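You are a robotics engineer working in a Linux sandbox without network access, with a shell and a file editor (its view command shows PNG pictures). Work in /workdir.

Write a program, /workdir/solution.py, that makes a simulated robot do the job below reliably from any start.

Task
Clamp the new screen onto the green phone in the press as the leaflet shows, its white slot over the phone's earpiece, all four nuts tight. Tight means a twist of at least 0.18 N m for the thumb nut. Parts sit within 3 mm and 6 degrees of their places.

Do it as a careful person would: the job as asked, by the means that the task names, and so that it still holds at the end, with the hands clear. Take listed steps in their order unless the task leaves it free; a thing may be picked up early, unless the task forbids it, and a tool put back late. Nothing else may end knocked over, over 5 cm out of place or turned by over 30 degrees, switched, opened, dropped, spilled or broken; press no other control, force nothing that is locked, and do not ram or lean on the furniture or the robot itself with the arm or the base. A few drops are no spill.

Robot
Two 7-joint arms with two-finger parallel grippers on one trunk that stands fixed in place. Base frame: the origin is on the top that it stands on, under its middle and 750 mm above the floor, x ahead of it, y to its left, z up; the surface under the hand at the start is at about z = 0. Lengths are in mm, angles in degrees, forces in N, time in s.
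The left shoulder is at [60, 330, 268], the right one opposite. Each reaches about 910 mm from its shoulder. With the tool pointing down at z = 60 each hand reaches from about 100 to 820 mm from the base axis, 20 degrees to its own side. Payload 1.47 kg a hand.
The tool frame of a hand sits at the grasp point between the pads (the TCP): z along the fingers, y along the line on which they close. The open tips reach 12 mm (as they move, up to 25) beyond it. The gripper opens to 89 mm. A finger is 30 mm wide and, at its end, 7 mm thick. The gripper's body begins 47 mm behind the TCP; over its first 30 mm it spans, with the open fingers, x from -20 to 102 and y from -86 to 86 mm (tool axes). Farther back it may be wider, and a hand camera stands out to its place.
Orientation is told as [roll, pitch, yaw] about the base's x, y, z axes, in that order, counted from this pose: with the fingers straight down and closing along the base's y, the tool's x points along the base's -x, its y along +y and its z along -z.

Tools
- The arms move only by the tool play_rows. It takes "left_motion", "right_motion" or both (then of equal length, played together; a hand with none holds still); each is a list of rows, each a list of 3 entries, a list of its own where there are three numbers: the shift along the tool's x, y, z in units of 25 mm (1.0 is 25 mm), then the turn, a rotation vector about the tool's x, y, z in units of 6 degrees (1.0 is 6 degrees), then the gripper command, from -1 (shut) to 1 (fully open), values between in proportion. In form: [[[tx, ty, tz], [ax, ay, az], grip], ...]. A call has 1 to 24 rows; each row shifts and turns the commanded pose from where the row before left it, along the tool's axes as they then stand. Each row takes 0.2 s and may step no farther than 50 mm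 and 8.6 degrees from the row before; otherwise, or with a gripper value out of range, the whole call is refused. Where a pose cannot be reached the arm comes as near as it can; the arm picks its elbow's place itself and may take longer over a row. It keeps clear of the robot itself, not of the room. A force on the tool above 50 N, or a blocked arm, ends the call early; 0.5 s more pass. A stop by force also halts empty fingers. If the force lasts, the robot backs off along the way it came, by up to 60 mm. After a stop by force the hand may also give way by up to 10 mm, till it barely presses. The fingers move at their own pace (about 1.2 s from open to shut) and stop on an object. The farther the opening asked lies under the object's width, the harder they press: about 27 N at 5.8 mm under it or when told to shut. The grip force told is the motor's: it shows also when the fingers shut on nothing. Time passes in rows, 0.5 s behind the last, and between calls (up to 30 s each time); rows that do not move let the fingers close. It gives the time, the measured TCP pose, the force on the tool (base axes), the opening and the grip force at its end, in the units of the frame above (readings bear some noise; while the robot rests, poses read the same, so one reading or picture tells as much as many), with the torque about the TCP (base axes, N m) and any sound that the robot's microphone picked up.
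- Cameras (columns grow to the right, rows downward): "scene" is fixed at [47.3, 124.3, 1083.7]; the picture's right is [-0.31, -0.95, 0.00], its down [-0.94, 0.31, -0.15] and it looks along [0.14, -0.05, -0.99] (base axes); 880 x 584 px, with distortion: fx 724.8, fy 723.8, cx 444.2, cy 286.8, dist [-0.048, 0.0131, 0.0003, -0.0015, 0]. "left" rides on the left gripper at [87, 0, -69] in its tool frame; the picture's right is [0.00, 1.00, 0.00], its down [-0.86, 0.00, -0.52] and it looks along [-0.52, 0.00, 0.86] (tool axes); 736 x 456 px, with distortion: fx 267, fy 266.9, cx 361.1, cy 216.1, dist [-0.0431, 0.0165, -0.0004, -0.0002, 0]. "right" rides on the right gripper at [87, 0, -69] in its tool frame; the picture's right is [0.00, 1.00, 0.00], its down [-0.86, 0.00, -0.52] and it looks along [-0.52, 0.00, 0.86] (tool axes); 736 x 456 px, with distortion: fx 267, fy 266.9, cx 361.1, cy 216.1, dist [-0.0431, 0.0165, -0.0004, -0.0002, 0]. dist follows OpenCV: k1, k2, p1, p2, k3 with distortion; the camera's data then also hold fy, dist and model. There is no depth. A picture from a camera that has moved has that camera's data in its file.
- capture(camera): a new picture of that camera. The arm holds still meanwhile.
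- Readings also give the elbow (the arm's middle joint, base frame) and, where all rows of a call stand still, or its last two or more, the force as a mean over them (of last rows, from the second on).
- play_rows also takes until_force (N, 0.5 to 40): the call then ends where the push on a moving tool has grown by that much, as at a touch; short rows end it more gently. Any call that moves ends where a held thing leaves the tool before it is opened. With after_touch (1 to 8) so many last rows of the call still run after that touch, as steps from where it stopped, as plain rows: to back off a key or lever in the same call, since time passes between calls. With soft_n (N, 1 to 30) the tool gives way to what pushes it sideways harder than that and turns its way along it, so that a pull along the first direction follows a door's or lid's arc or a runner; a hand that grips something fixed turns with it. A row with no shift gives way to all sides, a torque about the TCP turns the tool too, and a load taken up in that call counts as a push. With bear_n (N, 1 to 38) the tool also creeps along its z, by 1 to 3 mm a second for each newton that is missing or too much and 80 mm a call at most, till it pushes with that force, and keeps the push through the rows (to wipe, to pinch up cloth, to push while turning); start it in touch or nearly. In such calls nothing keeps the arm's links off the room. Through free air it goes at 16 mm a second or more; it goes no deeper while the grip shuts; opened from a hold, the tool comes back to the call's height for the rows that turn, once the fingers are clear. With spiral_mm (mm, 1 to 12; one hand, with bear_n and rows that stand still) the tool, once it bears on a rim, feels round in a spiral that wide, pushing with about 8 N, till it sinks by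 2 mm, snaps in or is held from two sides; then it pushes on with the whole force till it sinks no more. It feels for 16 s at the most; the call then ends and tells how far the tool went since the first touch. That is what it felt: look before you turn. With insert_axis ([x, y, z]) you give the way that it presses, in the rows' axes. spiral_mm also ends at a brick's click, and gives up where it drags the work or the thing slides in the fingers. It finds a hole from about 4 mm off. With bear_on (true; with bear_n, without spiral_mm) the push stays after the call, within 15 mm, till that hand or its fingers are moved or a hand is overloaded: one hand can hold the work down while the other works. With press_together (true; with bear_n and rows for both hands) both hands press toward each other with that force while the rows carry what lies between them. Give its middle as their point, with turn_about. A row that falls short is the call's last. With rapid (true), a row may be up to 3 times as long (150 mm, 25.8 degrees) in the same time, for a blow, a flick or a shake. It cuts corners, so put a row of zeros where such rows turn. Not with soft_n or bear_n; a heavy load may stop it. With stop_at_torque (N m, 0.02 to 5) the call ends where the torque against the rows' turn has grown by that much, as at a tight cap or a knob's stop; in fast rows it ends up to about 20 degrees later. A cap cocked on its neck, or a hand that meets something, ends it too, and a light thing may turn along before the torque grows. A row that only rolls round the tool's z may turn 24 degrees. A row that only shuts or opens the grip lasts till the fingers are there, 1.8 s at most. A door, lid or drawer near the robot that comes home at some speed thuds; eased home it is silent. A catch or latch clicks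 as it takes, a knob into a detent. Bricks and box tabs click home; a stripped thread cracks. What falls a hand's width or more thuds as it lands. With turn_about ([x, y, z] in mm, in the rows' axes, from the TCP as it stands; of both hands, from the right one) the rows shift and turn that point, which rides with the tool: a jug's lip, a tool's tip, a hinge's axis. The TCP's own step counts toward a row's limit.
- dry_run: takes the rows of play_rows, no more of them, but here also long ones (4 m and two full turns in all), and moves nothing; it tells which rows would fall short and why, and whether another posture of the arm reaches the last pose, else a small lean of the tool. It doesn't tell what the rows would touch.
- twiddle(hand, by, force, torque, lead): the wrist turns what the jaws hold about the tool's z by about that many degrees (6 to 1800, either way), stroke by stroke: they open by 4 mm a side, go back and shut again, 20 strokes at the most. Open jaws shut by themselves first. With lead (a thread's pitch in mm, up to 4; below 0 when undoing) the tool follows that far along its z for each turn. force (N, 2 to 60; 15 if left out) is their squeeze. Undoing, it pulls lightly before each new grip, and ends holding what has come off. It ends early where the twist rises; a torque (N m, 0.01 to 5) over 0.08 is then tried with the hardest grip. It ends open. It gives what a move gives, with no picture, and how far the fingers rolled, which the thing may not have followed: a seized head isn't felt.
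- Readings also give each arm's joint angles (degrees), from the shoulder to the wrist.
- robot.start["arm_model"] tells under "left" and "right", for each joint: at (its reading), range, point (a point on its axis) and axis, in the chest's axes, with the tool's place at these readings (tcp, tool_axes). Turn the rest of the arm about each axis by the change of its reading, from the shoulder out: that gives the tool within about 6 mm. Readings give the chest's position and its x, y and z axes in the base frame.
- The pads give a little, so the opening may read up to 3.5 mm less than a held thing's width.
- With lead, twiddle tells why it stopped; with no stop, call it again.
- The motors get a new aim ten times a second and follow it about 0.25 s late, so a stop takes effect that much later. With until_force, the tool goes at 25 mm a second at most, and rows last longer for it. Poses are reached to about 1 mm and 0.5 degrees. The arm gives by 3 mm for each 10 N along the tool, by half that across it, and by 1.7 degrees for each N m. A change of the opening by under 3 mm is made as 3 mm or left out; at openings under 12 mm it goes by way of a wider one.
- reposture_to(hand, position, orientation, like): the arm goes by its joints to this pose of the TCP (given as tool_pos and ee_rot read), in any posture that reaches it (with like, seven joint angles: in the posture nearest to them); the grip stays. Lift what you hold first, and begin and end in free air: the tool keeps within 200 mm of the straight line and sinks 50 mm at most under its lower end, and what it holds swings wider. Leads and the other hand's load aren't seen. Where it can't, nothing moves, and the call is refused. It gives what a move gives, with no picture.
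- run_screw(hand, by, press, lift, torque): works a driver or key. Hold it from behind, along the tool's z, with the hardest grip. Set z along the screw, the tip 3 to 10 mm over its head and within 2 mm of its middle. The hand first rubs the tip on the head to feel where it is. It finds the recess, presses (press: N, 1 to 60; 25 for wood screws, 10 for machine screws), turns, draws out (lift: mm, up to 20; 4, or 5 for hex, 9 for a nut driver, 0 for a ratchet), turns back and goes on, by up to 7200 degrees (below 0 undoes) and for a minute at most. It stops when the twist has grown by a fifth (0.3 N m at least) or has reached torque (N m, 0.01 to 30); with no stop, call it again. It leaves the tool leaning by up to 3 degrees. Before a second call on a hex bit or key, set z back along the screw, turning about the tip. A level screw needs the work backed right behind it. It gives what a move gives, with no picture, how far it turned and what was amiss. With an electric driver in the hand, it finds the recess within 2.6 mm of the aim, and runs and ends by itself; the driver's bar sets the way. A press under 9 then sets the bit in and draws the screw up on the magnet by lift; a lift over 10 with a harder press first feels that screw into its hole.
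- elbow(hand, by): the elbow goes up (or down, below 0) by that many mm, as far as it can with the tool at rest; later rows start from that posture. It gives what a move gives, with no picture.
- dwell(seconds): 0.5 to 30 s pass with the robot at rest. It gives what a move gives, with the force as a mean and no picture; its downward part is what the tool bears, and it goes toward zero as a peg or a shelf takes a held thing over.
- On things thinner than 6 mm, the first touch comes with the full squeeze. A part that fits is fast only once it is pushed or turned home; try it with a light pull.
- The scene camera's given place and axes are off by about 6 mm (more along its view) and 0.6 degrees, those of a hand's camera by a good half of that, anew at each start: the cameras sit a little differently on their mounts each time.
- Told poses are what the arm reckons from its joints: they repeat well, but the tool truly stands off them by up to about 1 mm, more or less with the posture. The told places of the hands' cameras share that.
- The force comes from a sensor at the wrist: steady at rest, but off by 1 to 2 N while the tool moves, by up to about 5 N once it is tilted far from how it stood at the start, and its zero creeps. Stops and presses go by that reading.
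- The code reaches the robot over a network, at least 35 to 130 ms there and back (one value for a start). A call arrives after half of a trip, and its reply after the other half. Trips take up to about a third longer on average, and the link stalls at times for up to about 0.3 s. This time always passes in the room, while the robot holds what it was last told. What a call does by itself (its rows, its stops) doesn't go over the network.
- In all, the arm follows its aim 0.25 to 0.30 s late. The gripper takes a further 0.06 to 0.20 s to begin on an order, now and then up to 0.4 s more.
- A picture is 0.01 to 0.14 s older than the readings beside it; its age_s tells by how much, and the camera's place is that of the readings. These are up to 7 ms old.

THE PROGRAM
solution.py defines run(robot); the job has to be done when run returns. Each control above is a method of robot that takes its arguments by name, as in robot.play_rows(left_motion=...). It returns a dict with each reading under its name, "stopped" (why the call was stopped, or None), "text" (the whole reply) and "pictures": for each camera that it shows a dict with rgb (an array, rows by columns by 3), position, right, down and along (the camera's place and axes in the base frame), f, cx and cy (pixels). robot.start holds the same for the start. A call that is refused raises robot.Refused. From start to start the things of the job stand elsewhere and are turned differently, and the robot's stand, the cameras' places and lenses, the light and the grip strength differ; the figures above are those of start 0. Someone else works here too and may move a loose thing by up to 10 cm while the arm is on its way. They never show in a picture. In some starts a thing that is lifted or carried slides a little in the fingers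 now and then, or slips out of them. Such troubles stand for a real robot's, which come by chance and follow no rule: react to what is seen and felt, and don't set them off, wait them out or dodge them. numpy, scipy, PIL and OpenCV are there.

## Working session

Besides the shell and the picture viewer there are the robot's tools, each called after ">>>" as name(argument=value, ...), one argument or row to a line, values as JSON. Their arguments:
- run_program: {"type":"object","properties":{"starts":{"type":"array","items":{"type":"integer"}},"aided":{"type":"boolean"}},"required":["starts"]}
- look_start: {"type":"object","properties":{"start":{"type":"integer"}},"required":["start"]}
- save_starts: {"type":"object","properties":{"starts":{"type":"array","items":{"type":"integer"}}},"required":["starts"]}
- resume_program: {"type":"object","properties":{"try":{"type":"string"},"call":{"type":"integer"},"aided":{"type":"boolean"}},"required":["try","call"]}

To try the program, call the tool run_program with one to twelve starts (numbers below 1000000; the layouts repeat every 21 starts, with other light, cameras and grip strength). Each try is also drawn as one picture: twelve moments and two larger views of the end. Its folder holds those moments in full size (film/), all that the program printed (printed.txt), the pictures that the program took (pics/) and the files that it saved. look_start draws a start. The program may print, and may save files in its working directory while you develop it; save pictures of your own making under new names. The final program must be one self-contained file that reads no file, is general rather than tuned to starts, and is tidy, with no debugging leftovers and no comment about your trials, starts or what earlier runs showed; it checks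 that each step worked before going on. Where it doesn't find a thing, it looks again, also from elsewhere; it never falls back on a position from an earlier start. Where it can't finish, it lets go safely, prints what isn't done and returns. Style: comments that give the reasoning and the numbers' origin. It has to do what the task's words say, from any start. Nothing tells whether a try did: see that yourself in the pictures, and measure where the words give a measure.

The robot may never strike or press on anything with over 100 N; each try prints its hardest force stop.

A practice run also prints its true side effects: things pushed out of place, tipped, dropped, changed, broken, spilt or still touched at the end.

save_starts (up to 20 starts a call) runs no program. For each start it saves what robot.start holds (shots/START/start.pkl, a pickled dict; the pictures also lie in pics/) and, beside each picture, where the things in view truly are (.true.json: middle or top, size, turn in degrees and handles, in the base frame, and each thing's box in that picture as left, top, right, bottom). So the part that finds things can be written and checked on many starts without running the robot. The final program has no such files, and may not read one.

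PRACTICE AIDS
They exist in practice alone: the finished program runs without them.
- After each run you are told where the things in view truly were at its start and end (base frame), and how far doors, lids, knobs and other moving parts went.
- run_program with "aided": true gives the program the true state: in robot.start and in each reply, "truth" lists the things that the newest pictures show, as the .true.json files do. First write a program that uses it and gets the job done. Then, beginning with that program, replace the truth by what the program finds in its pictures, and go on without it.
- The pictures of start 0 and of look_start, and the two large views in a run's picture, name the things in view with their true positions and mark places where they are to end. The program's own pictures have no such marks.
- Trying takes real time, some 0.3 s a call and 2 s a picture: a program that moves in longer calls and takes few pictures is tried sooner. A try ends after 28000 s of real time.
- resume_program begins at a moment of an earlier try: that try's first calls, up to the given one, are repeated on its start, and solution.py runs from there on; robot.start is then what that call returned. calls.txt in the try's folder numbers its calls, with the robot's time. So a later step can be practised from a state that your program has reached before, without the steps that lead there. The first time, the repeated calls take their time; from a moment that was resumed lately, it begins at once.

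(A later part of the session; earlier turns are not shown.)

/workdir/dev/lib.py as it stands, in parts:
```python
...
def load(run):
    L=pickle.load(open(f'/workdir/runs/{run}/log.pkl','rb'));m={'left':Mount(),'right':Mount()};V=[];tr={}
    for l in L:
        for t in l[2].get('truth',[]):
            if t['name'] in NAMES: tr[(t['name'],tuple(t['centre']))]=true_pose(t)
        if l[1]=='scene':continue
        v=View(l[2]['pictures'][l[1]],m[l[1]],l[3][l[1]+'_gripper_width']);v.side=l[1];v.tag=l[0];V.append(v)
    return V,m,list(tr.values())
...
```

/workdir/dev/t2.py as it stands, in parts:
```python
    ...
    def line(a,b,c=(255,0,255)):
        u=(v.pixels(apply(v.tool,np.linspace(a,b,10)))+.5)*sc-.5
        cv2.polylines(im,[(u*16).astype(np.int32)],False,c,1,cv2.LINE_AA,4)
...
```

View /tmp/v.png

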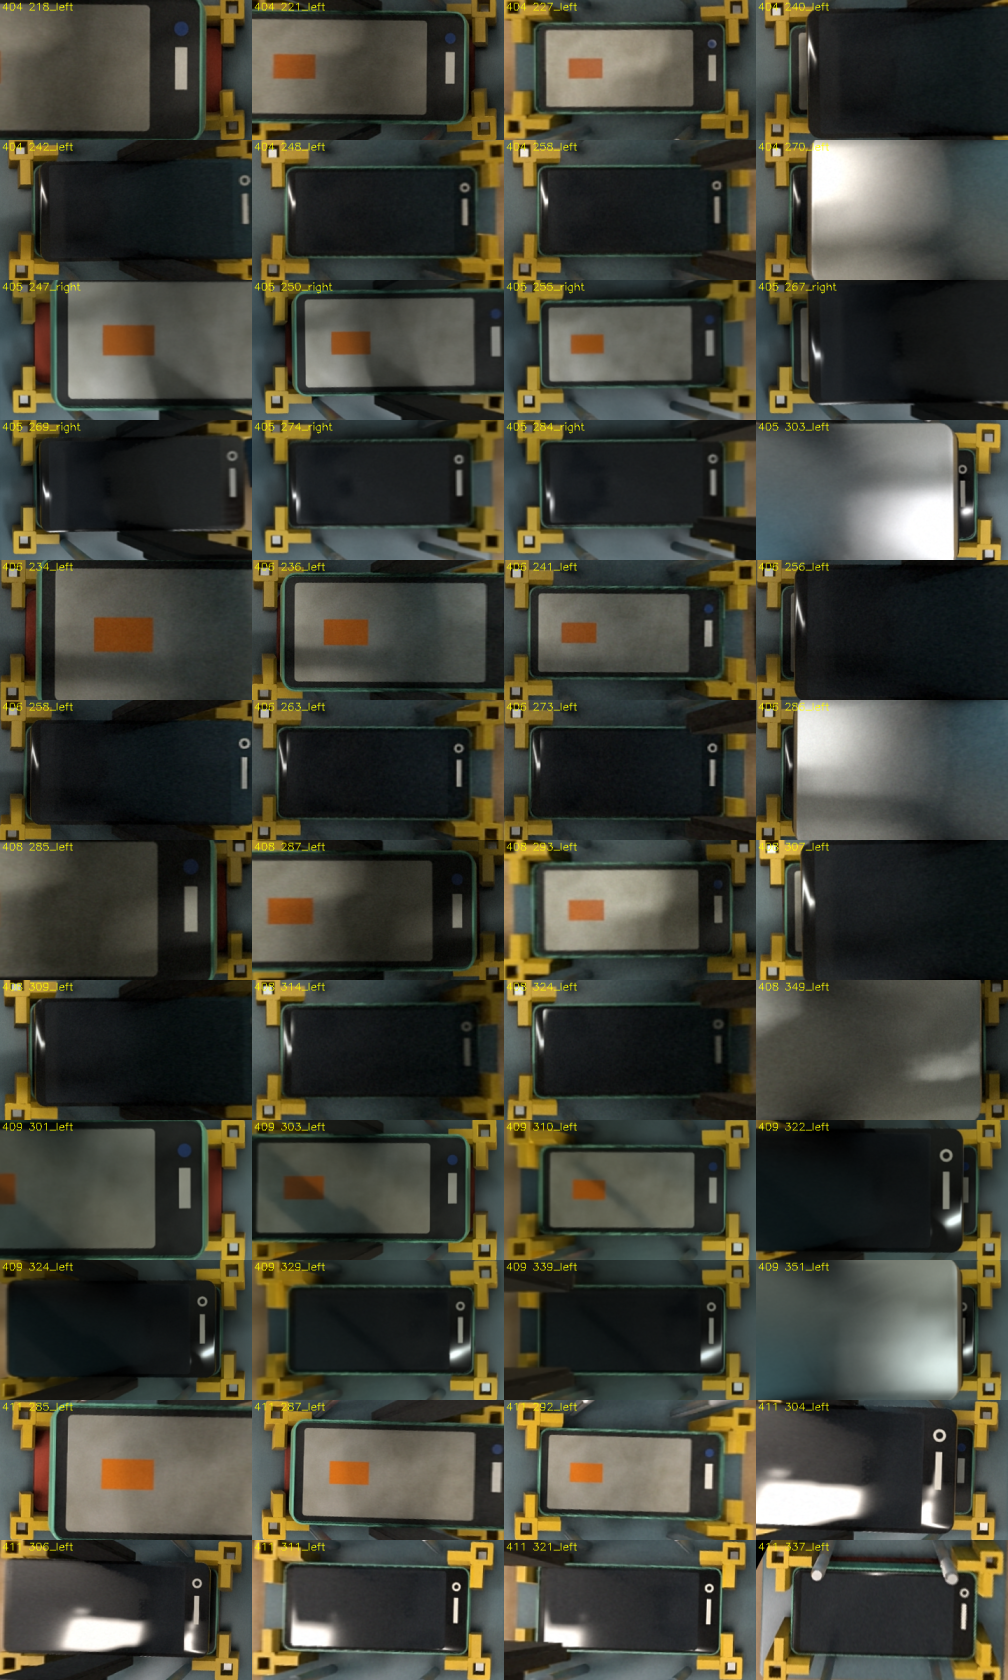

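View /workdir/runs/068_start403/film.png

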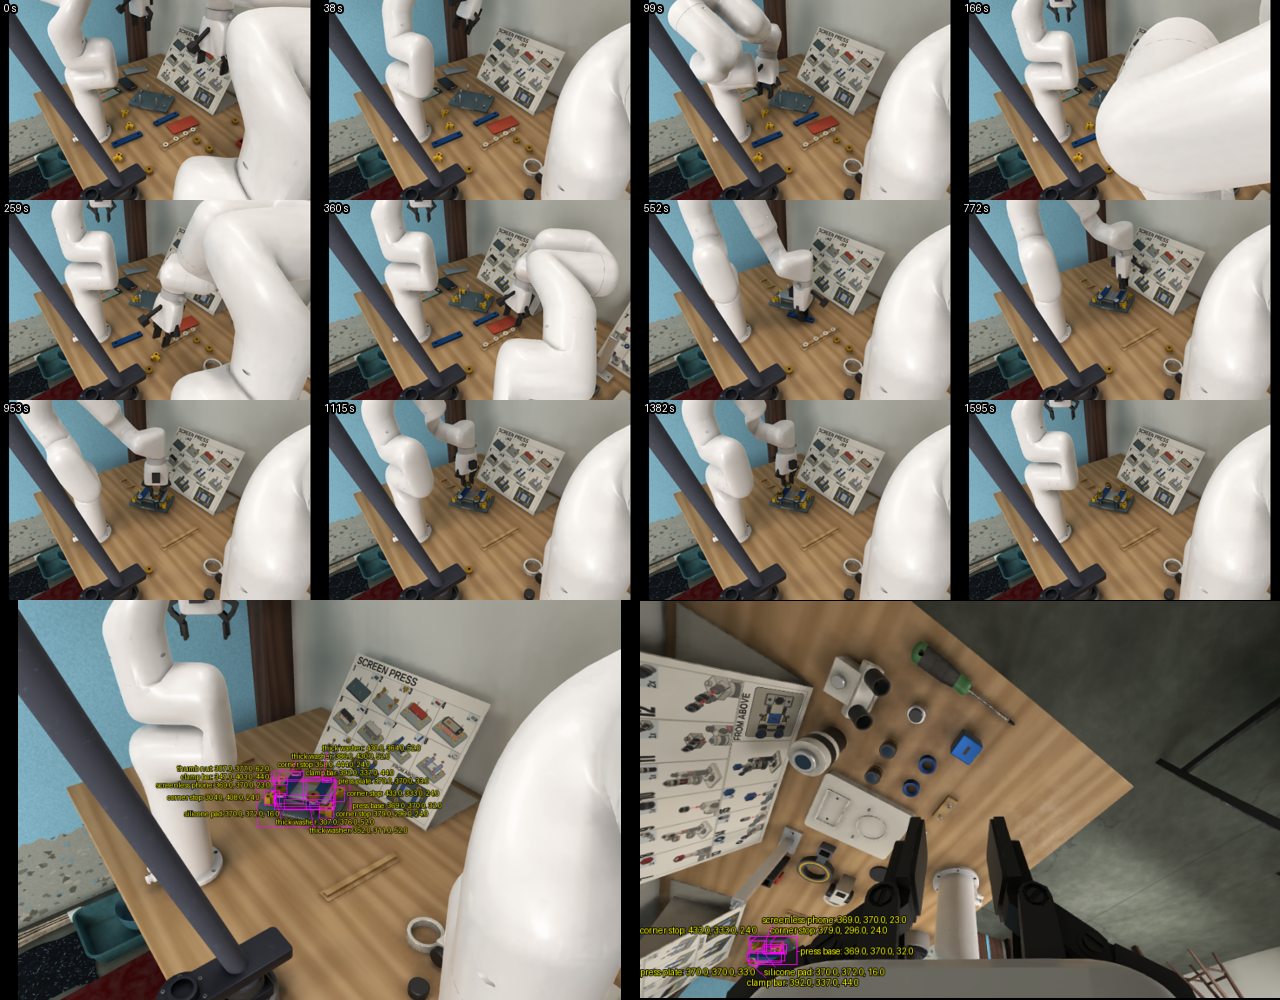

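```bash
cd /workdir; cat > dev/seq.py <<'EOF'
import sys, json, glob, os
run = sys.argv[1]; last = 0; line = []
for l in open(f'runs/{run}/calls.txt'):
    n, t, _, tool = l.split()[:4]; t = float(t); d = t - last; last = t
    if tool == 'capture':
        f = glob.glob(f'runs/{run}/pics/{int(n):03d}_*.json')
        c = json.load(open(f[0])) if f else None
        print(' '.join(line), '|', n, f'{t:.0f}s', os.path.basename(f[0]).split('_')[1][0] if f else '', [round(v) for v in c['position']] if c else ''); line = []
    else: line.append({'play_rows': '', 'reposture_to': 'R', 'dry_run': 'D'}[tool] + f'{d:.1f}')
print(' '.join(line))
EOF
python3 dev/seq.py 068_start403 | cut -c1-330
```

```text
0.8 0.8 R3.6 R2.1 | 5 7s  
R2.2 | 7 10s  
R4.2 | 9 14s  
R5.0 | 11 19s r [301, -171, 420]
R4.0 R2.6 R1.9 | 15 27s  
R2.9 | 17 30s  
R1.9 | 19 32s l [329, 21, 420]
R2.7 | 21 35s l [380, 330, 420]
R3.2 | 23 38s  
R18.5 | 25 57s  
R3.1 | 27 60s  
R3.1 | 29 63s l [370, 501, 420]
R3.8 R1.2 R2.3 R2.3 R2.3 | 35 75s  
R3.1 | 37 78s l [293, 413, 185]
R3.3 | 39 82s  
R7.3 R2.0 R1.9 R1.3 1.4 R3.8 0.8 | 47 100s r [309, 396, 185]
D0.4 1.3 | 50 102s r [384, 266, 185]
2.0 1.8 4.3 2.6 1.2 1.2 | 57 115s  
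1.6 1.3 R6.4 0.8 | 62 125s  
D0.3 1.1 | 65 127s  
1.8 1.7 | 68 130s  
3.5 | 70 134s  
1.2 | 72 135s  
0.7 2.3 19.0 0.9 1.2 1.2 | 79 160s l [399, 370, 174]
R3.4 1.4 R1.2 R2.0 R2.0 R3.0 0.9 | 87 174s  
D0.4 1.1 | 90 176s l [481, 254, 132]
2.7 1.8 4.3 2.6 1.2 1.3 | 97 190s  
1.5 R2.2 R2.1 R1.9 R1.3 1.3 R2.1 0.8 | 106 203s  
D0.4 1.0 | 109 205s  
1.8 1.7 | 112 208s  
5.4 5.4 0.8 | 116 220s  
1.2 | 118 221s  
0.8 2.2 4.3 0.8 1.3 1.3 | 125 232s  
R3.9 1.3 R1.3 R2.0 R2.0 R2.4 0.9 | 133 246s  
D0.4 1.0 | 136 247s l [479, 178, 99]
1.8 1.9 2.6 2.8 1.2 1.2 | 143 259s l [256, 487, 130]
1.8 0.8 R3.0 0.8 | 148 265s  
D0.3 1.0 | 151 266s l [256, 486, 187]
2.0 1.7 | 154 270s  
5.4 2.8 | 157 279s  
1.3 | 159 280s  
0.8 2.0 4.5 1.3 1.1 1.4 | 166 291s  
R3.6 R3.6 R1.2 1.3 R2.1 0.7 | 173 304s  
D0.4 1.0 | 176 305s r [176, 164, 175]
2.0 1.7 3.6 2.8 1.2 1.1 | 183 318s  
1.2 1.4 R1.4 0.8 | 188 322s r [426, 220, 131]
D0.3 1.0 | 191 324s  
1.8 1.9 | 194 328s  
4.0 | 196 332s r [427, 218, 188]
1.3 | 198 333s  
0.8 2.1 3.4 1.3 1.1 1.2 | 205 343s  
R3.1 1.3 R2.0 R2.0 R2.0 R2.2 0.8 | 213 356s  
D0.5 0.9 | 216 358s  
2.0 1.4 2.2 2.8 1.4 1.3 | 223 369s l [471, 551, 123]
1.2 R2.5 R3.3 R1.4 1.1 R2.3 0.8 | 231 382s  
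D0.3 1.0 | 234 383s  
2.0 1.4 | 237 387s  
4.8 | 239 392s  
1.0 | 241 393s  
0.8 1.4 1.3 1.6 1.4 1.2 | 248 400s  
1.5 1.1 R4.6 0.8 | 253 408s  
D0.4 1.0 | 256 410s  
2.0 1.4 | 259 413s  
3.7 | 261 417s  
1.2 | 263 418s  
0.8 1.5 1.5 1.2 1.2 2.0 | 270 426s  
R6.0 0.8 | 273 433s  
D0.3 1.2 | 276 435s l [416, 299, 131]
1.7 1.8 | 279 438s  
4.0 | 281 442s  
1.2 | 283 444s l [416, 299, 181]
0.8 1.0 1.2 1.2 | 288 448s  
1.5 R0.8 0.8 1.1 1.9 5.2 5.2 1.1 | 297 466s l [322, 445, 159]
1.8 R4.5 1.0 | 301 473s  
D0.4 1.0 | 304 474s  
1.8 1.4 | 307 478s l [324, 443, 191]
4.1 | 309 482s  
1.2 | 311 483s  
0.8 1.5 1.2 1.2 | 316 488s l [346, 489, 101]
2.0 0.8 R2.5 0.8 | 321 494s  
D0.4 0.9 | 324 495s  
1.8 1.2 | 327 498s  
2.6 | 329 501s  
0.8 | 331 502s  
0.8 1.2 4.4 1.2 1.2 1.2 | 338 512s  
R3.1 1.3 R1.4 R2.0 R2.1 R1.8 0.8 | 346 524s l [385, 704, 93]
D0.3 1.0 | 349 526s  
2.0 1.2 2.5 3.0 1.2 1.2 | 356 537s  
1.2 R2.0 R2.0 R2.0 R1.2 0.8 R2.1 0.8 | 365 549s  
D0.3 1.0 | 368 550s  
1.8 1.9 | 371 554s l [463, 384, 168]
5.2 | 373 559s  
0.9 | 375 560s  
0.9 2.7 3.6 1.4 1.2 | 381 570s  
1.7 R1.8 | 384 574s  
D0.3 1.0 | 387 575s r [117, 220, 192]
2.0 1.9 | 390 579s r [104, 221, 143]
3.2 | 392 582s  
0.8 | 394 583s  
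0.8 1.9 5.7 0.7 1.0 1.2 | 401 594s  
2.1 R4.1 | 404 601s  
D0.4 1.0 | 407 602s  
2.0 1.9 | 410 606s  
2.9 | 412 609s  
0.8 | 414 610s  
0.9 1.7 5.5 1.0 1.0 1.2 | 421 621s  
1.3 R1.4 | 424 624s  
D0.3 1.0 | 427 625s  
1.8 1.9 | 430 629s  
4.3 | 432 633s l [468, 101, 103]
0.8 | 434 634s  
0.8 2.8 1.3 1.2 1.2 | 440 642s  
1.7 R1.7 | 443 645s  
D0.3 1.0 | 446 646s  
2.0 1.9 | 449 650s  
3.4 | 451 654s  
0.8 | 453 655s l [255, 104, 105]
0.9 1.2 14.4 1.3 3.9 1.2 4.8 1.2 1.5 3.0 2.5 1.2 1.2 2.2 0.8 R1.5 | 470 698s  
R3.1 | 472 701s  
R3.2 | 474 704s l [204, 104, 105]
12.2 R4.9 0.7 | 478 722s l [348, 352, 163]
D0.3 1.1 | 481 723s  
2.0 1.0 2.2 2.0 | 486 730s  
1.8 | 488 732s  
0.9 | 490 733s l [155, 105, 128]
0.8 1.3 6.4 1.0 1.0 1.2 | 497 745s  
4.3 R2.7 1.5 | 501 753s  
D0.3 1.0 | 504 755s  
1.8 2.1 | 507 759s  
4.1 | 509 763s  
0.8 | 511 764s  
0.9 1.6 5.4 5.4 2.1 1.9 0.8 1.1 3.4 0.7 1.8 3.1 2.0 2.4 0.7 2.5 4.0 1.8 2.4 0.7 1.2 3.2 1.2 2.6 0.7 1.7 2.8 1.2 2.4 0.7 1.8 2.3 1.0 2.4 0.8 1.4 3.9 2.0 2.4 0.7 1.8 2.3 1.0 2.4 0.8 1.9 3.3 1.2 2.4 0.7 1.2 2.8 1.4 2.4 0.8 1.7 2.8 1.2 1.6 0.8 1.7 1.6 1.2 1.2 | 576 885s  
3.2 R4.1 0.8 | 580 893s  
D0.4 0.9 | 583 895s  
1.8 1.7 | 586 898s  
4.4 | 588 903s  
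0.8 | 590 904s  
0.8 1.2 3.7 5.1 1.2 0.8 1.6 2.3 0.8 1.7 4.0 1.6 2.4 0.8 1.9 3.1 1.0 2.4 0.8 2.5 3.2 1.7 2.5 0.8 1.7 2.9 1.6 2.4 0.8 1.1 2.8 1.4 2.5 0.8 1.9 2.3 1.0 2.4 0.8 1.9 2.5 1.0 2.4 0.8 1.1 2.8 1.4 2.5 0.7 1.7 2.4 1.4 2.5 0.8 1.7 2.4 1.6 1.7 0.8 1.2 2.0 1.6 1.1 | 654 1018s  
2.3 0.8 R2.8 1.7 | 659 1026s  
D0.3 1.1 | 662 1027s  
2.0 1.2 | 665 1030s  
4.8 | 667 1035s  
0.8 | 669 1036s  
0.9 1.5 5.4 2.2 1.6 0.8 1.6 3.2 0.8 1.9 2.7 1.2 2.4 0.9 1.7 2.8 1.1 2.4 0.8 1.9 2.4 1.1 2.4 0.8 1.2 3.2 1.1 2.4 0.8 1.7 3.0 1.4 2.4 0.8 1.9 2.4 1.2 2.3 0.8 1.7 2.4 1.4 2.4 0.8 1.4 2.7 1.6 2.4 0.8 1.7 2.4 1.6 2.5 0.8 2.1 2.4 1.2 1.6 0.8 1.3 1.5 1.4 1.2 | 733 1147s  
1.2 R4.7 0.8 | 737 1154s  
D0.4 1.1 | 740 1156s  
2.0 1.8 | 743 1159s  
5.0 | 745 1164s  
0.8 | 747 1165s  
0.9 1.4 0.8 | 751 1168s  
0.8 2.1 11.4 5.0 1.6 0.8 1.1 1.8 0.7 1.8 2.7 1.2 2.4 0.8 1.7 2.4 1.2 2.4 0.8 1.7 2.3 1.6 2.4 0.8 1.7 2.8 1.6 2.4 0.7 1.7 2.4 1.4 2.4 0.8 1.7 2.8 1.6 2.3 0.8 2.1 4.0 1.2 2.4 0.8 1.7 2.3 1.6 2.4 0.8 1.4 3.5 1.0 2.4 0.8 1.9 2.4 1.5 1.6 0.8 1.7 2.0 1.6 1.3 | 815 1290s  
1.5 R1.8 | 818 1294s  
2.5 0.7 2.6 0.8 1.7 6.5 1.6 2.4 0.8 1.9 4.4 1.1 1.0 R1.6 | 833 1323s  
2.5 1.3 1.6 0.7 1.8 8.5 1.0 2.4 0.9 1.7 3.9 1.1 1.0 R1.2 | 848 1353s  
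2.3 1.3 1.4 0.7 1.7 6.2 2.0 2.4 0.8 1.7 1.0 1.2 0.9 R2.0 | 863 1378s  
3.0 0.8 0.8 0.8 1.9 5.8 1.6 2.3 0.8 1.7 3.0 1.2 1.0 R1.2 | 878 1404s  
2.2 1.3 0.8 1.4 8.1 1.4 0.7 1.8 3.7 1.2 1.0 R1.4 | 891 1429s l [518, 368, 196]
2.3 1.3 1.5 0.8 1.7 7.5 1.2 0.8 1.9 2.9 1.2 1.0 R1.2 | 905 1455s  
2.5 1.3 1.6 0.8 1.9 7.4 0.9 1.6 0.8 1.7 2.1 1.2 0.8 1.7 3.4 1.2 0.9 R1.1 | 924 1488s  
2.2 1.3 1.2 0.8 1.7 5.6 1.2 0.8 1.7 2.2 1.2 1.0 R1.2 | 938 1510s  
2.2 1.3 1.5 0.8 1.7 1.4 1.2 0.8 1.2 2.6 1.2 1.0 R2.1 | 952 1529s  
3.2 1.3 1.1 0.7 1.2 2.2 1.2 0.8 1.7 1.6 1.2 1.0 R1.1 | 966 1547s  
2.4 1.3 1.0 0.8 1.2 1.0 1.2 0.8 2.1 1.0 0.9 1.0 R1.2 | 980 1563s  
2.4 1.3 0.8 0.8 1.7 0.9 1.2 0.8 1.9 3.3 1.2 1.0 2.0 R2.5 | 995 1585s  
R3.2 | 997 1588s  
R3.1 | 999 1592s  
R3.9
```

```bash
cd /workdir; cmp solution.py bak/final_066.py && cat > solution.py <<'EOF'
def run(robot):
    print(robot.start.get('text', '')[:900])
EOF
sed -n 450,472p runs/068_start403/calls.txt
```

```text
450 653.7 s play_rows
451 653.8 s capture
452 654.6 s play_rows
453 654.6 s capture
454 655.5 s play_rows
455 656.7 s play_rows
456 671.1 s play_rows
457 672.4 s play_rows
458 676.3 s play_rows
459 677.5 s play_rows
460 682.3 s play_rows
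461 683.5 s play_rows
462 685.0 s play_rows
463 688.0 s play_rows
464 690.5 s play_rows
465 691.7 s play_rows
466 692.9 s play_rows
467 695.1 s play_rows
468 695.9 s play_rows
469 697.4 s reposture_to
470 697.5 s capture
471 700.6 s reposture_to
472 700.6 s capture
```

>>> resume_program(
  try="068_start403",
  call=467,
)

```text
start 403: the program ran to its end; ended at 695 s after 0 calls; force stops 0; side effects: none; picture: runs/069_start403/film.png
truly, at the start (base frame, mm): press base middle [368.0, 370.0, 32.0], turned -57.0 degrees; corner stop middle [68.0, 152.0, 10.0], turned 2.0 degrees; corner stop middle [212.0, 365.0, 10.0], turned -64.0 degrees; corner stop middle [187.0, 274.0, 10.0], turned 26.0 degrees; silicone pad middle [375.0, 156.0, 3.0], turned -8.0 degrees; screenless phone middle [229.0, 551.0, 4.0], turned 6.0 degrees; new screen middle [349.0, 575.0, 13.0], turned -92.0 degrees; press plate middle [469.0, 682.0, 5.0], turned 165.0 degrees; clamp bar middle [341.0, 226.0, 6.0], turned -91.0 degrees; clamp bar middle [143.0, 219.0, 6.0], turned -95.0 degrees; thick washer middle [242.0, 103.0, 12.0], turned -90.0 degrees; thick washer middle [292.0, 103.0, 12.0], turned -90.0 degrees; thick washer middle [342.0, 103.0, 12.0], turned -90.0 degrees; thick washer middle [381.0, 102.0, 12.0], turned -92.0 degrees; thumb nut middle [127.0, 46.0, 8.0], turned -105.0 degrees; thumb nut middle [562.0, 33.0, 8.0], turned -33.0 degrees
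truly, at the end (base frame, mm): press base middle [368.0, 370.0, 32.0], turned -57.0 degrees; corner stop middle [378.0, 296.0, 24.0], turned -149.0 degrees; corner stop middle [359.0, 444.0, 24.0], turned 34.0 degrees; corner stop middle [432.0, 331.0, 24.0], turned -57.0 degrees; corner stop middle [304.0, 410.0, 24.0], turned 123.0 degrees; silicone pad middle [369.0, 371.0, 17.0], turned -58.0 degrees; screenless phone middle [369.0, 370.0, 24.0], turned -57.0 degrees; new screen middle [368.0, 370.0, 27.0], turned -57.0 degrees; press plate middle [369.0, 370.0, 33.0], turned 123.0 degrees; clamp bar middle [391.0, 337.0, 44.0], turned -57.0 degrees; clamp bar middle [348.0, 404.0, 44.0], turned -57.0 degrees; thick washer middle [301.0, 477.0, 2.0], turned 38.0 degrees; thick washer middle [387.0, 430.0, 52.0], turned -27.0 degrees; thick washer middle [350.0, 311.0, 52.0], turned -56.0 degrees; thick washer middle [430.0, 363.0, 52.0], turned -60.0 degrees; thumb nut middle [127.0, 46.0, 8.0], turned -105.0 degrees
time_s: 695.1
left_tool_pos: [299.1, 477.8, 102.9]
left_ee_rot: [-0.2, 0.7, 119.1]
left_wrist_force: [0.1, 0.4, 0.1]
left_mean force: [-0.01, 0.39, 0.08]
left_torque: [-0.06, 0.0, 0.01]
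left_gripper_width: 88.8
left_finger_force: 0.0
left_joint angles: [-11.9, -27.6, -22.6, 164.0, -14.2, 42.4, -82.5]
left_elbow: [-34.9, 331.0, 550.2]
right_tool_pos: [319.8, -700.6, 339.8]
right_ee_rot: [-0.2, -0.1, 124.9]
right_wrist_force: [0.2, 0.6, -0.3]
right_mean force: [0.26, 0.58, -0.24]
right_torque: [-0.08, 0.04, 0.0]
right_gripper_width: 34.4
right_finger_force: 0.1
right_joint angles: [-53.8, -5.0, -1.2, 104.1, 0.1, 81.0, 0.1]
right_elbow: [75.1, -352.1, 564.0]
left joints allow a turn about the tool's z of: [130.0, -310.0]
chest position: [0.1, 0.3, 267.9]
chest axes: [[1.0, 0.0, 0.0], [0.0, 1.0, 0.0], [0.0, 0.0, 1.0]]
```

```bash
cd /workdir; ls runs/069_start403; tail -5 runs/069_start403/calls.txt
```

```text
calls.txt
film
film.png
printed.txt
solution.py
463 688.0 s play_rows
464 690.5 s play_rows
465 691.7 s play_rows
466 692.9 s play_rows
467 695.1 s play_rows
```

>>> resume_program(
  try="068_start403",
  call=749,
)

```text
start 403: the program ran to its end; ended at 1157 s after 0 calls; force stops 0; side effects: sp nut0 is still touched; picture: runs/070_start403/film.png
truly, at the start (base frame, mm): press base middle [368.0, 370.0, 32.0], turned -57.0 degrees; corner stop middle [68.0, 152.0, 10.0], turned 2.0 degrees; corner stop middle [212.0, 365.0, 10.0], turned -64.0 degrees; corner stop middle [187.0, 274.0, 10.0], turned 26.0 degrees; silicone pad middle [375.0, 156.0, 3.0], turned -8.0 degrees; screenless phone middle [229.0, 551.0, 4.0], turned 6.0 degrees; new screen middle [349.0, 575.0, 13.0], turned -92.0 degrees; press plate middle [469.0, 682.0, 5.0], turned 165.0 degrees; clamp bar middle [341.0, 226.0, 6.0], turned -91.0 degrees; clamp bar middle [143.0, 219.0, 6.0], turned -95.0 degrees; thick washer middle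 [242.0, 103.0, 12.0], turned -90.0 degrees; thick washer middle [292.0, 103.0, 12.0], turned -90.0 degrees; thick washer middle [342.0, 103.0, 12.0], turned -90.0 degrees; thick washer middle [381.0, 102.0, 12.0], turned -92.0 degrees; thumb nut middle [127.0, 46.0, 8.0], turned -105.0 degrees; thumb nut middle [562.0, 33.0, 8.0], turned -33.0 degrees
truly, at the end (base frame, mm): press base middle [369.0, 370.0, 32.0], turned -57.0 degrees; corner stop middle [379.0, 296.0, 24.0], turned -147.0 degrees; corner stop middle [359.0, 444.0, 24.0], turned 34.0 degrees; corner stop middle [433.0, 332.0, 24.0], turned -57.0 degrees; corner stop middle [305.0, 409.0, 24.0], turned 122.0 degrees; silicone pad middle [370.0, 371.0, 17.0], turned -57.0 degrees; screenless phone middle [369.0, 370.0, 24.0], turned -57.0 degrees; press plate middle [370.0, 370.0, 33.0], turned 123.0 degrees; clamp bar middle [391.0, 337.0, 44.0], turned -57.0 degrees; clamp bar middle [348.0, 403.0, 44.0], turned -57.0 degrees; thick washer middle [307.0, 377.0, 52.0], turned 12.0 degrees; thick washer middle [387.0, 430.0, 52.0], turned -26.0 degrees; thick washer middle [350.0, 311.0, 52.0], turned -59.0 degrees; thick washer middle [431.0, 363.0, 52.0], turned -60.0 degrees; thumb nut middle [309.0, 377.0, 72.0], turned -12.0 degrees; thumb nut middle [457.0, 190.0, 8.0], turned -32.0 degrees
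time_s: 1156.6
left_tool_pos: [308.7, 377.2, 92.1]
left_ee_rot: [-0.4, -0.1, -56.8]
left_wrist_force: [-0.3, 0.5, 0.4]
left_torque: [-0.03, -0.01, 0.01]
left_gripper_width: 27.6
left_finger_force: 19.4
left_joint angles: [9.2, -32.8, -24.1, 169.2, -18.5, 43.2, 125.6]
left_elbow: [-53.8, 369.8, 540.0]
right_tool_pos: [320.0, -700.8, 339.9]
right_ee_rot: [-0.2, -0.1, 124.9]
right_wrist_force: [0.6, 0.3, -0.6]
right_torque: [-0.04, 0.1, 0.01]
right_gripper_width: 34.4
right_finger_force: 0.1
right_joint angles: [-53.5, -5.0, -1.5, 104.1, 0.1, 81.0, 0.1]
right_elbow: [75.1, -352.9, 564.1]
left joints allow a turn about the tool's z of: [340.0, -100.0]
chest position: [0.1, 0.3, 267.9]
chest axes: [[1.0, 0.0, 0.0], [0.0, 1.0, 0.0], [0.0, 0.0, 1.0]]
stopped in row 5 (left hand): the force on the tool changed by as much as was asked; the commanded pose now lies on the row's line, as far along a
```

```bash
cd /workdir; cp bak/final_066.py solution.py; md5sum solution.py; cat runs/0[456]*/notes.txt | grep "STOP " | grep -v "STOP CHECK" | sed 's/^[0-9]* //; s/[0-9.]\+/N/g' | cut -c1-110 | sort | uniq -c | sort -rn | head -20; ls runs/0[456]*/notes.txt | wc -l
```

```text
ac4ba8f19f3e97fddafb04a5162196df  solution.py
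    870 STOP play_rows N (left hand): the torque grew by the amount asked; the commanded pose is now the measured one
    308 STOP play_rows N (left hand): it sank and bears again, or is held from two sides; the commanded pose is now th
    232 STOP play_rows N (right hand): the torque grew by the amount asked; the commanded pose is now the measured one
    119 STOP twiddle the twist at the wrist rose to the torque asked for
    110 STOP play_rows N (right hand): it sank and bears again, or is held from two sides; the commanded pose is now t
     47 STOP play_rows N (left hand): the held thing left the tool; the commanded pose is now the measured one
     18 STOP play_rows N (right hand): the held thing left the tool; the commanded pose is now the measured one
      4 STOP play_rows N (left hand): the force on the tool passed its limit at N N (the readings are from after the s
      3 STOP twiddle it turns too hard, or the strokes slip, at about N N m
      2 STOP play_rows N (right hand): the force on the tool passed its limit at N N (the readings are from after the 
      1 STOP play_rows N (left hand): the arm was blocked (hand on something outside); the commanded pose is now the m
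      1 STOP play_rows N (left hand): the arm was blocked (arm near the other arm); the commanded pose is now the meas
110
```

```bash
cd /workdir; grep -B4 -A3 "passed its limit" runs/0[456]*/notes.txt | cut -c1-260
```

```text
runs/055_start320/notes.txt-869 press [0.37 -0.02 0.11] 0.75 0.67
runs/055_start320/notes.txt-871 held [0.00 0.07 0.10 0.14 -0.03 -0.00] 0.95
runs/055_start320/notes.txt-871 press [0.24 0.36 0.04] 0.84 0.70
runs/055_start320/notes.txt-873 down [0.29 -0.17 10.3] [1.0 -0.90 0.10] True
runs/055_start320/notes.txt:874 STOP play_rows 2 (left hand): the force on the tool passed its limit at 50 N (the readings are from after the stop); the comm
runs/055_start320/notes.txt:874 spiral [-0.61 -0.62 7.1] stopped in row 2 (left hand): the force on the tool passed its limit at 50 N (the readings are from after the 
runs/055_start320/notes.txt-876 CATCH 0 True 61 61 [0.90 -1.3 0.70]
runs/055_start320/notes.txt-882 stroke 170 0.05 27 [-3.5 -2.4 1.0] 64 [-43 169 -80]
runs/055_start320/notes.txt-887 stroke 341 0.05 27 [-5.9 -2.2 0.50] 62 [-45 168 -89]
--
runs/057_start334/notes.txt-130 REFOUND stop [360 311 14.0] 0.00 None 0.85 []
runs/057_start334/notes.txt-130 SNAP 129
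runs/057_start334/notes.txt-130 PLAN stop right [360 311 14.0] 1 3.1 0.00 0.00 [63 56 1.5 64 -1.5 61 -21]
runs/057_start334/notes.txt-133 follow [0.28 0.37 -0.32] 0.90 1.3
runs/057_start334/notes.txt:136 STOP play_rows 1 (right hand): the force on the tool passed its limit at 55 N (the readings are from after the stop); the com
runs/057_start334/notes.txt-138 SETBACK the right hand did not get where it should (stopped in row 1 (right hand): the force on the tool passed its li
runs/057_start334/notes.txt-138 SNAP 137
runs/057_start334/notes.txt-149 sightings [0.85 360 311 14.0 0.00] [0.79 430 156 14.3 0.43] [0.72 468 203 24 90]
--
runs/057_start334/notes.txt-149 SETBACK the stop can be neither grasped nor slid clear
runs/057_start334/notes.txt-149 SNAP 148
runs/057_start334/notes.txt-149 PLAN stop left [360 311 14.0] 3 3.2 0.00 0.00 [9.7 -7.9 -1.2 162 -0.39 26 94]
runs/057_start334/notes.txt-152 follow [0.02 -0.36 -0.06] 0.93 2.9
runs/057_start334/notes.txt:154 STOP play_rows 2 (left hand): the force on the tool passed its limit at 58 N (the readings are from after the stop); the comm
runs/057_start334/notes.txt-155 SETBACK the left hand did not get where it should (stopped in row 2 (left hand): the force on the tool passed its limi
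runs/057_start334/notes.txt-155 SNAP 154
runs/057_start334/notes.txt-162 sightings [0.86 360 312 14.0 0.00] [0.82 431 156 14.2 0.62] [0.77 468 204 24 90]
--
runs/057_start334/notes.txt-162 PLAN stop left [360 312 14.0] None 3.0 0.00 0.00 [4.9 -7.9 -0.71 162 -0.23 25 -135]
runs/057_start334/notes.txt-165 follow [-0.13 0.09 0.22] 0.77 3.0
runs/057_start334/notes.txt-168 follow [-0.04 -0.11 -0.09] 0.73 0
runs/057_start334/notes.txt-170 grip -0.40 [0.00 0.00 -0.20]
runs/057_start334/notes.txt:171 STOP play_rows 7 (left hand): the force on the tool passed its limit at 50 N (the readings are from after the stop); the comm
runs/057_start334/notes.txt-172 LAY DOWN [448 184 0.00]
runs/057_start334/notes.txt:173 STOP play_rows 2 (left hand): the force on the tool passed its limit at 50 N (the readings are from after the stop); the comm
runs/057_start334/notes.txt-176 SETBACK the left hand did not get where it should (stopped in row 7 (left hand): the force on the tool passed its limi
runs/057_start334/notes.txt-176 SNAP 175
runs/057_start334/notes.txt-183 sightings [0.85 494 322 19.0 -0.00] [0.74 455 208 38 -89] [0.46 430 163 24 90]
--
runs/064_start377/notes.txt-367 sightings [0.81 396 306 8.9 17.0] [0.81 396 306 8.9 17.1] [0.00 351 209 21 0.00]
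runs/064_start377/notes.txt-367 REFOUND phone [396 306 8.9] 17.0 None 0.81 []
runs/064_start377/notes.txt-367 SNAP 357
runs/064_start377/notes.txt-376 DRAG phone [396 291 12.8] [-174 47 0.00] 0.00 -1.8 []
runs/064_start377/notes.txt:378 STOP play_rows 19 (right hand): the force on the tool passed its limit at 50 N (the readings are from after the stop); the co
runs/064_start377/notes.txt-378 dragged [246 333 31] [0.10 -1.0 2.7] [] []
runs/064_start377/notes.txt-379 SNAP 369
runs/064_start377/notes.txt-387 sightings [0.77 242 342 0.00 0.00] [0.00 61 324 0.00 0.00] [0.00 350 207 21 0.00]
```

```bash
cd /workdir; cmp solution.py runs/067_start392/solution.py && cmp solution.py runs/068_start412/solution.py && echo "solution.py is the tested file"; python3 - <<'EOF'
import glob, re
for run in sorted(glob.glob('runs/06[78]_*')):
    L = [l.split() for l in open(run + '/calls.txt')]
    s = ''.join({'play_rows': 'p', 'reposture_to': 'R', 'dry_run': 'D', 'capture': 'c'}[l[3]] for l in L)
    first = s.index('D'); out = []; end = 0
    for m in re.finditer(r'(?:R+p?c)(?:p?R+p?c){1,}', s):
        if m.start() > first and m.end() < len(s) - 12 and s[m.end():m.end()+1] != 'D' or (m.start() > first and m.group().count('c') > 2 and m.end() < len(s) - 12):
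            d = s.rfind('D', 0, m.start())
            since = s[d:m.start()]
            out.append(f"{L[m.start()][0]}@{float(L[m.start()][1]):.0f}s[{m.group().count('c')}]:{since[:26]}")
    print(run[-3:], s.count('D'), len(out), ' '.join(out))
EOF
```

```text
solution.py is the tested file
392 21 0 
393 28 15 164@289s[4]:Dpcppcppppp 187@331s[4]:Dpcpppppppppp 198@353s[3]:DpcppppppppppRcRcRcpRcpp 213@388s[6]:DpcppppppppppRcRcRcpRcppRc 234@438s[6]:DpcppppppppppRcRcRcpRcppRc 256@491s[4]:DpcppppppppppRcRcRcpRcppRc 274@516s[3]:Dpcppppp 292@560s[4]:DpcpppppRRRpcRcRcpRppppppp 313@593s[3]:Dpcpppppp 328@627s[8]:DpcppppppRcRcRcpRppppppp 346@660s[8]:DpcppppppRcRcRcpRpppppppRc 378@715s[3]:Dpcpppppp 393@748s[3]:DpcppppppRcRcRcpRppppppp 418@795s[4]:Dpcpppppppp 546@992s[3]:Dpcppcpppp
394 23 2 399@565s[4]:Dpcppcpppp 680@1060s[3]:Dpcpppppppp
395 23 1 347@543s[4]:DpcppcpcpcpppppcRpRRRRpcpp
396 26 1 51@104s[3]:Dpcpp
397 23 0 
398 23 0 
399 21 0 
400 23 0 
401 22 2 50@104s[4]:Dpcpp 238@393s[4]:Dpcppcpppp
402 24 1 525@837s[4]:Dpcppcpcpcpppppcppppppp
403 25 1 469@697s[4]:Dpcppcpcpcppppppppppppppp
404 23 0 
405 21 0 
406 23 1 477@698s[4]:Dpcpp
407 22 1 74@130s[4]:Dpcppcpppp
408 22 3 196@319s[8]:Dpcpp 215@354s[8]:DpcppRcRcRcRRcRcRcRcRcRp 292@488s[4]:DpcppcppcpcppppcpRppppppcp
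409 24 2 133@224s[4]:Dpcpp 224@363s[4]:Dpcppcpcpcppppppp
410 20 0 
411 23 1 295@525s[4]:Dpcppcpppp
412 20 0 
```

```bash
cd /workdir; python3 - <<'EOF'
import glob, cv2, numpy as np
ev = [('067_start393',164),('067_start393',546),('067_start394',399),('067_start401',238),('068_start407',74),('068_start411',295),('068_start409',224),('067_start402',525)]
rows = []
for run, call in ev:
    caps = [int(l.split()[0]) for l in open(f'runs/{run}/calls.txt') if 'capture' in l]
    pics = sorted((p for p in glob.glob(f'runs/{run}/pics/*.png') if '/000_' not in p), key=lambda n: int(n.split('/')[-1].split('_')[0]))
    k = max(i for i, c in enumerate(caps) if c < call)
    t = []
    for i in (k, k+1, k+2, k+3):
        im = cv2.resize(cv2.imread(pics[i]), (368, 228), interpolation=cv2.INTER_AREA)
        cv2.putText(im, f'{run[-3:]} call {caps[i]}', (3, 14), 0, .5, (0, 255, 255), 1); t.append(im)
    rows.append(np.hstack(t))
cv2.imwrite('/tmp/v.png', np.vstack(rows))
EOF
```

```text
(no output)
```

View /tmp/v.png

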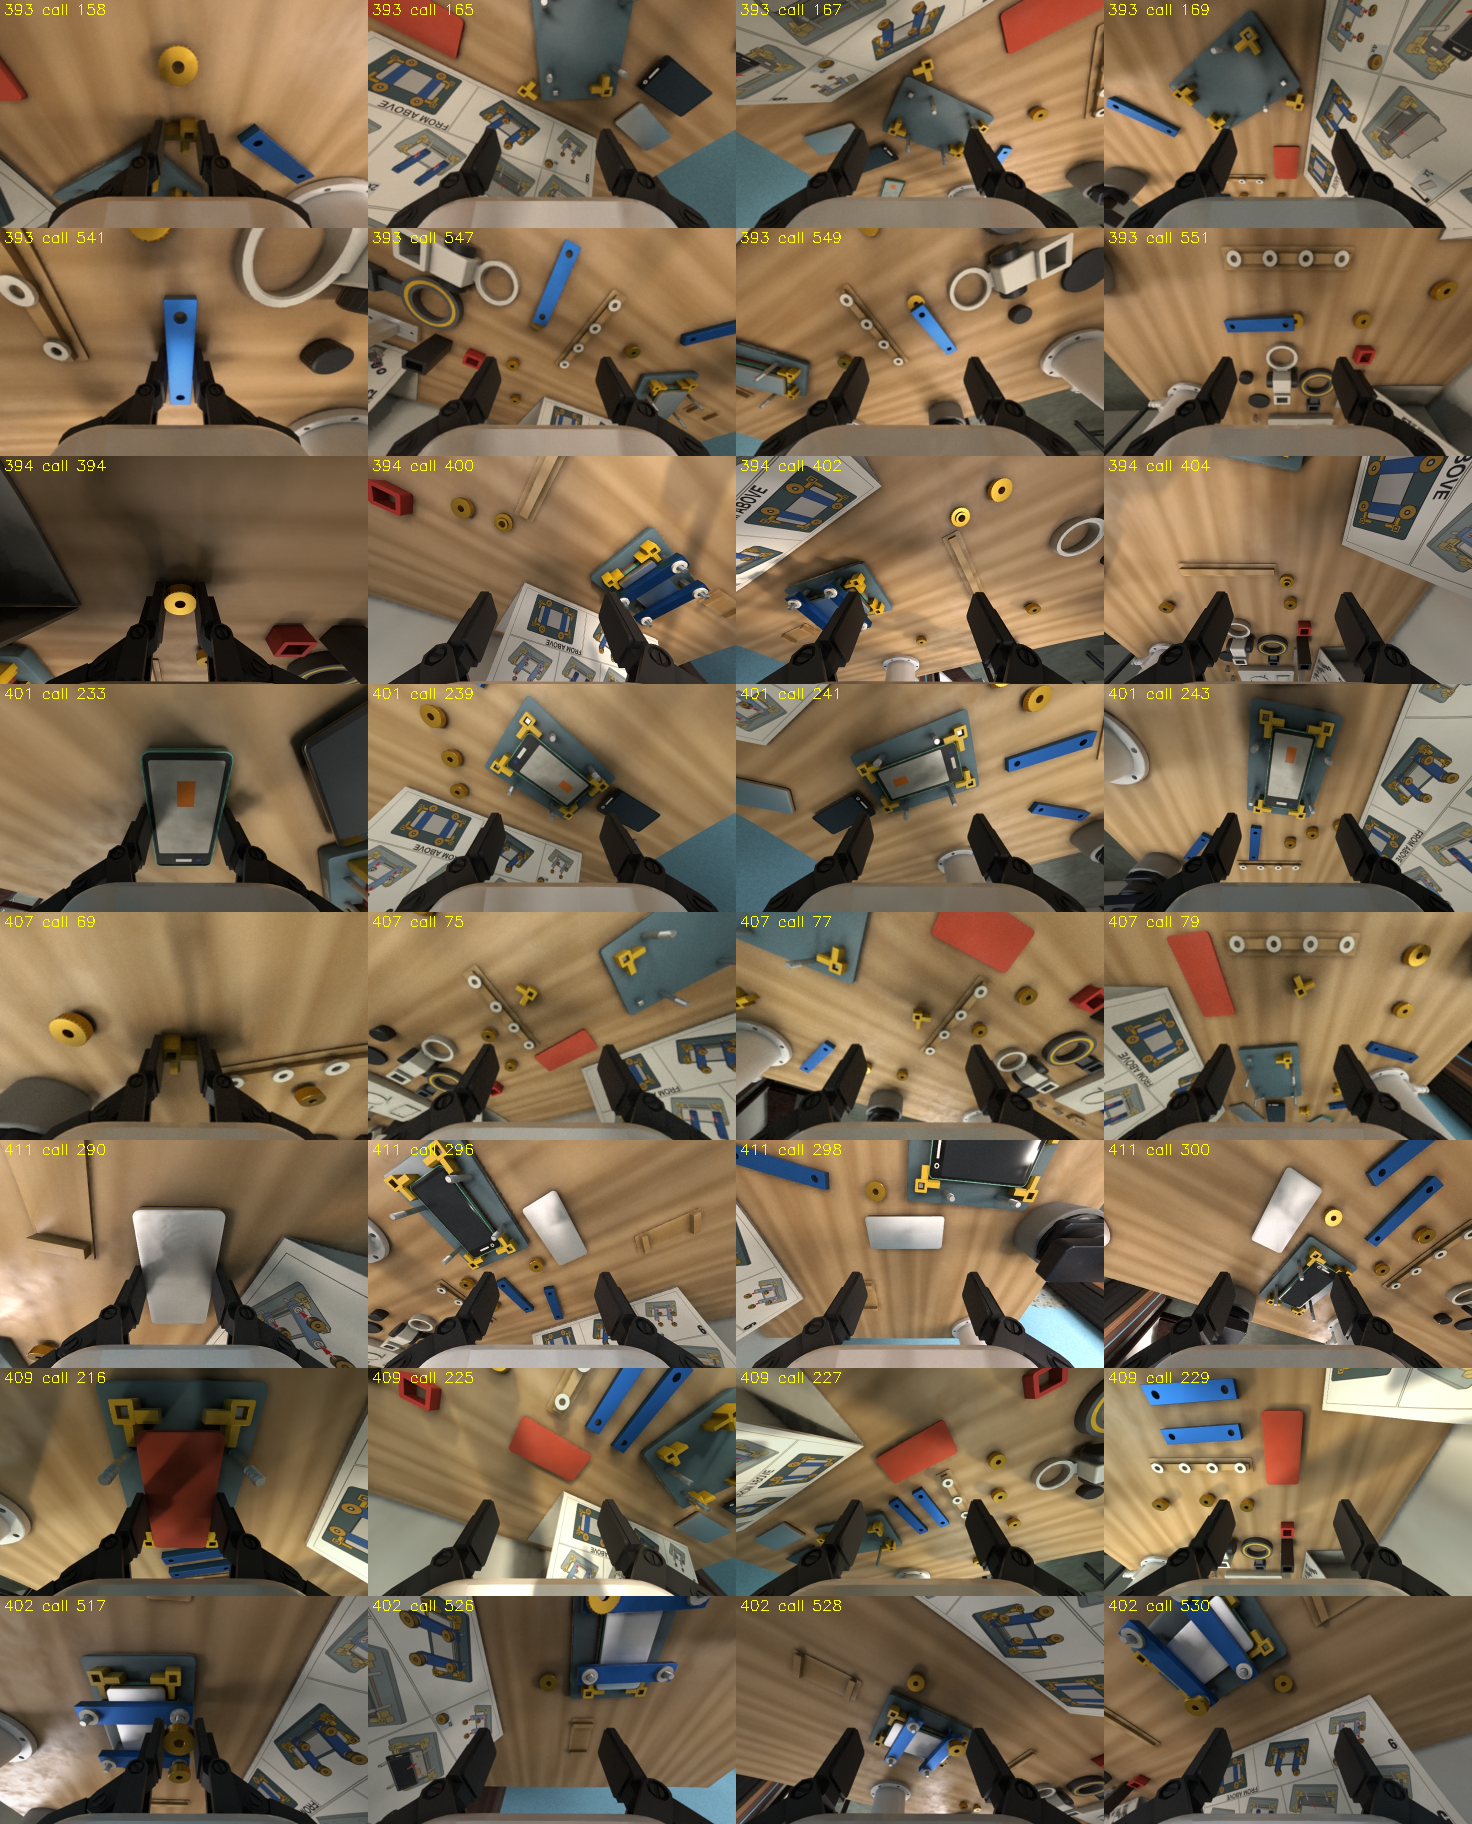

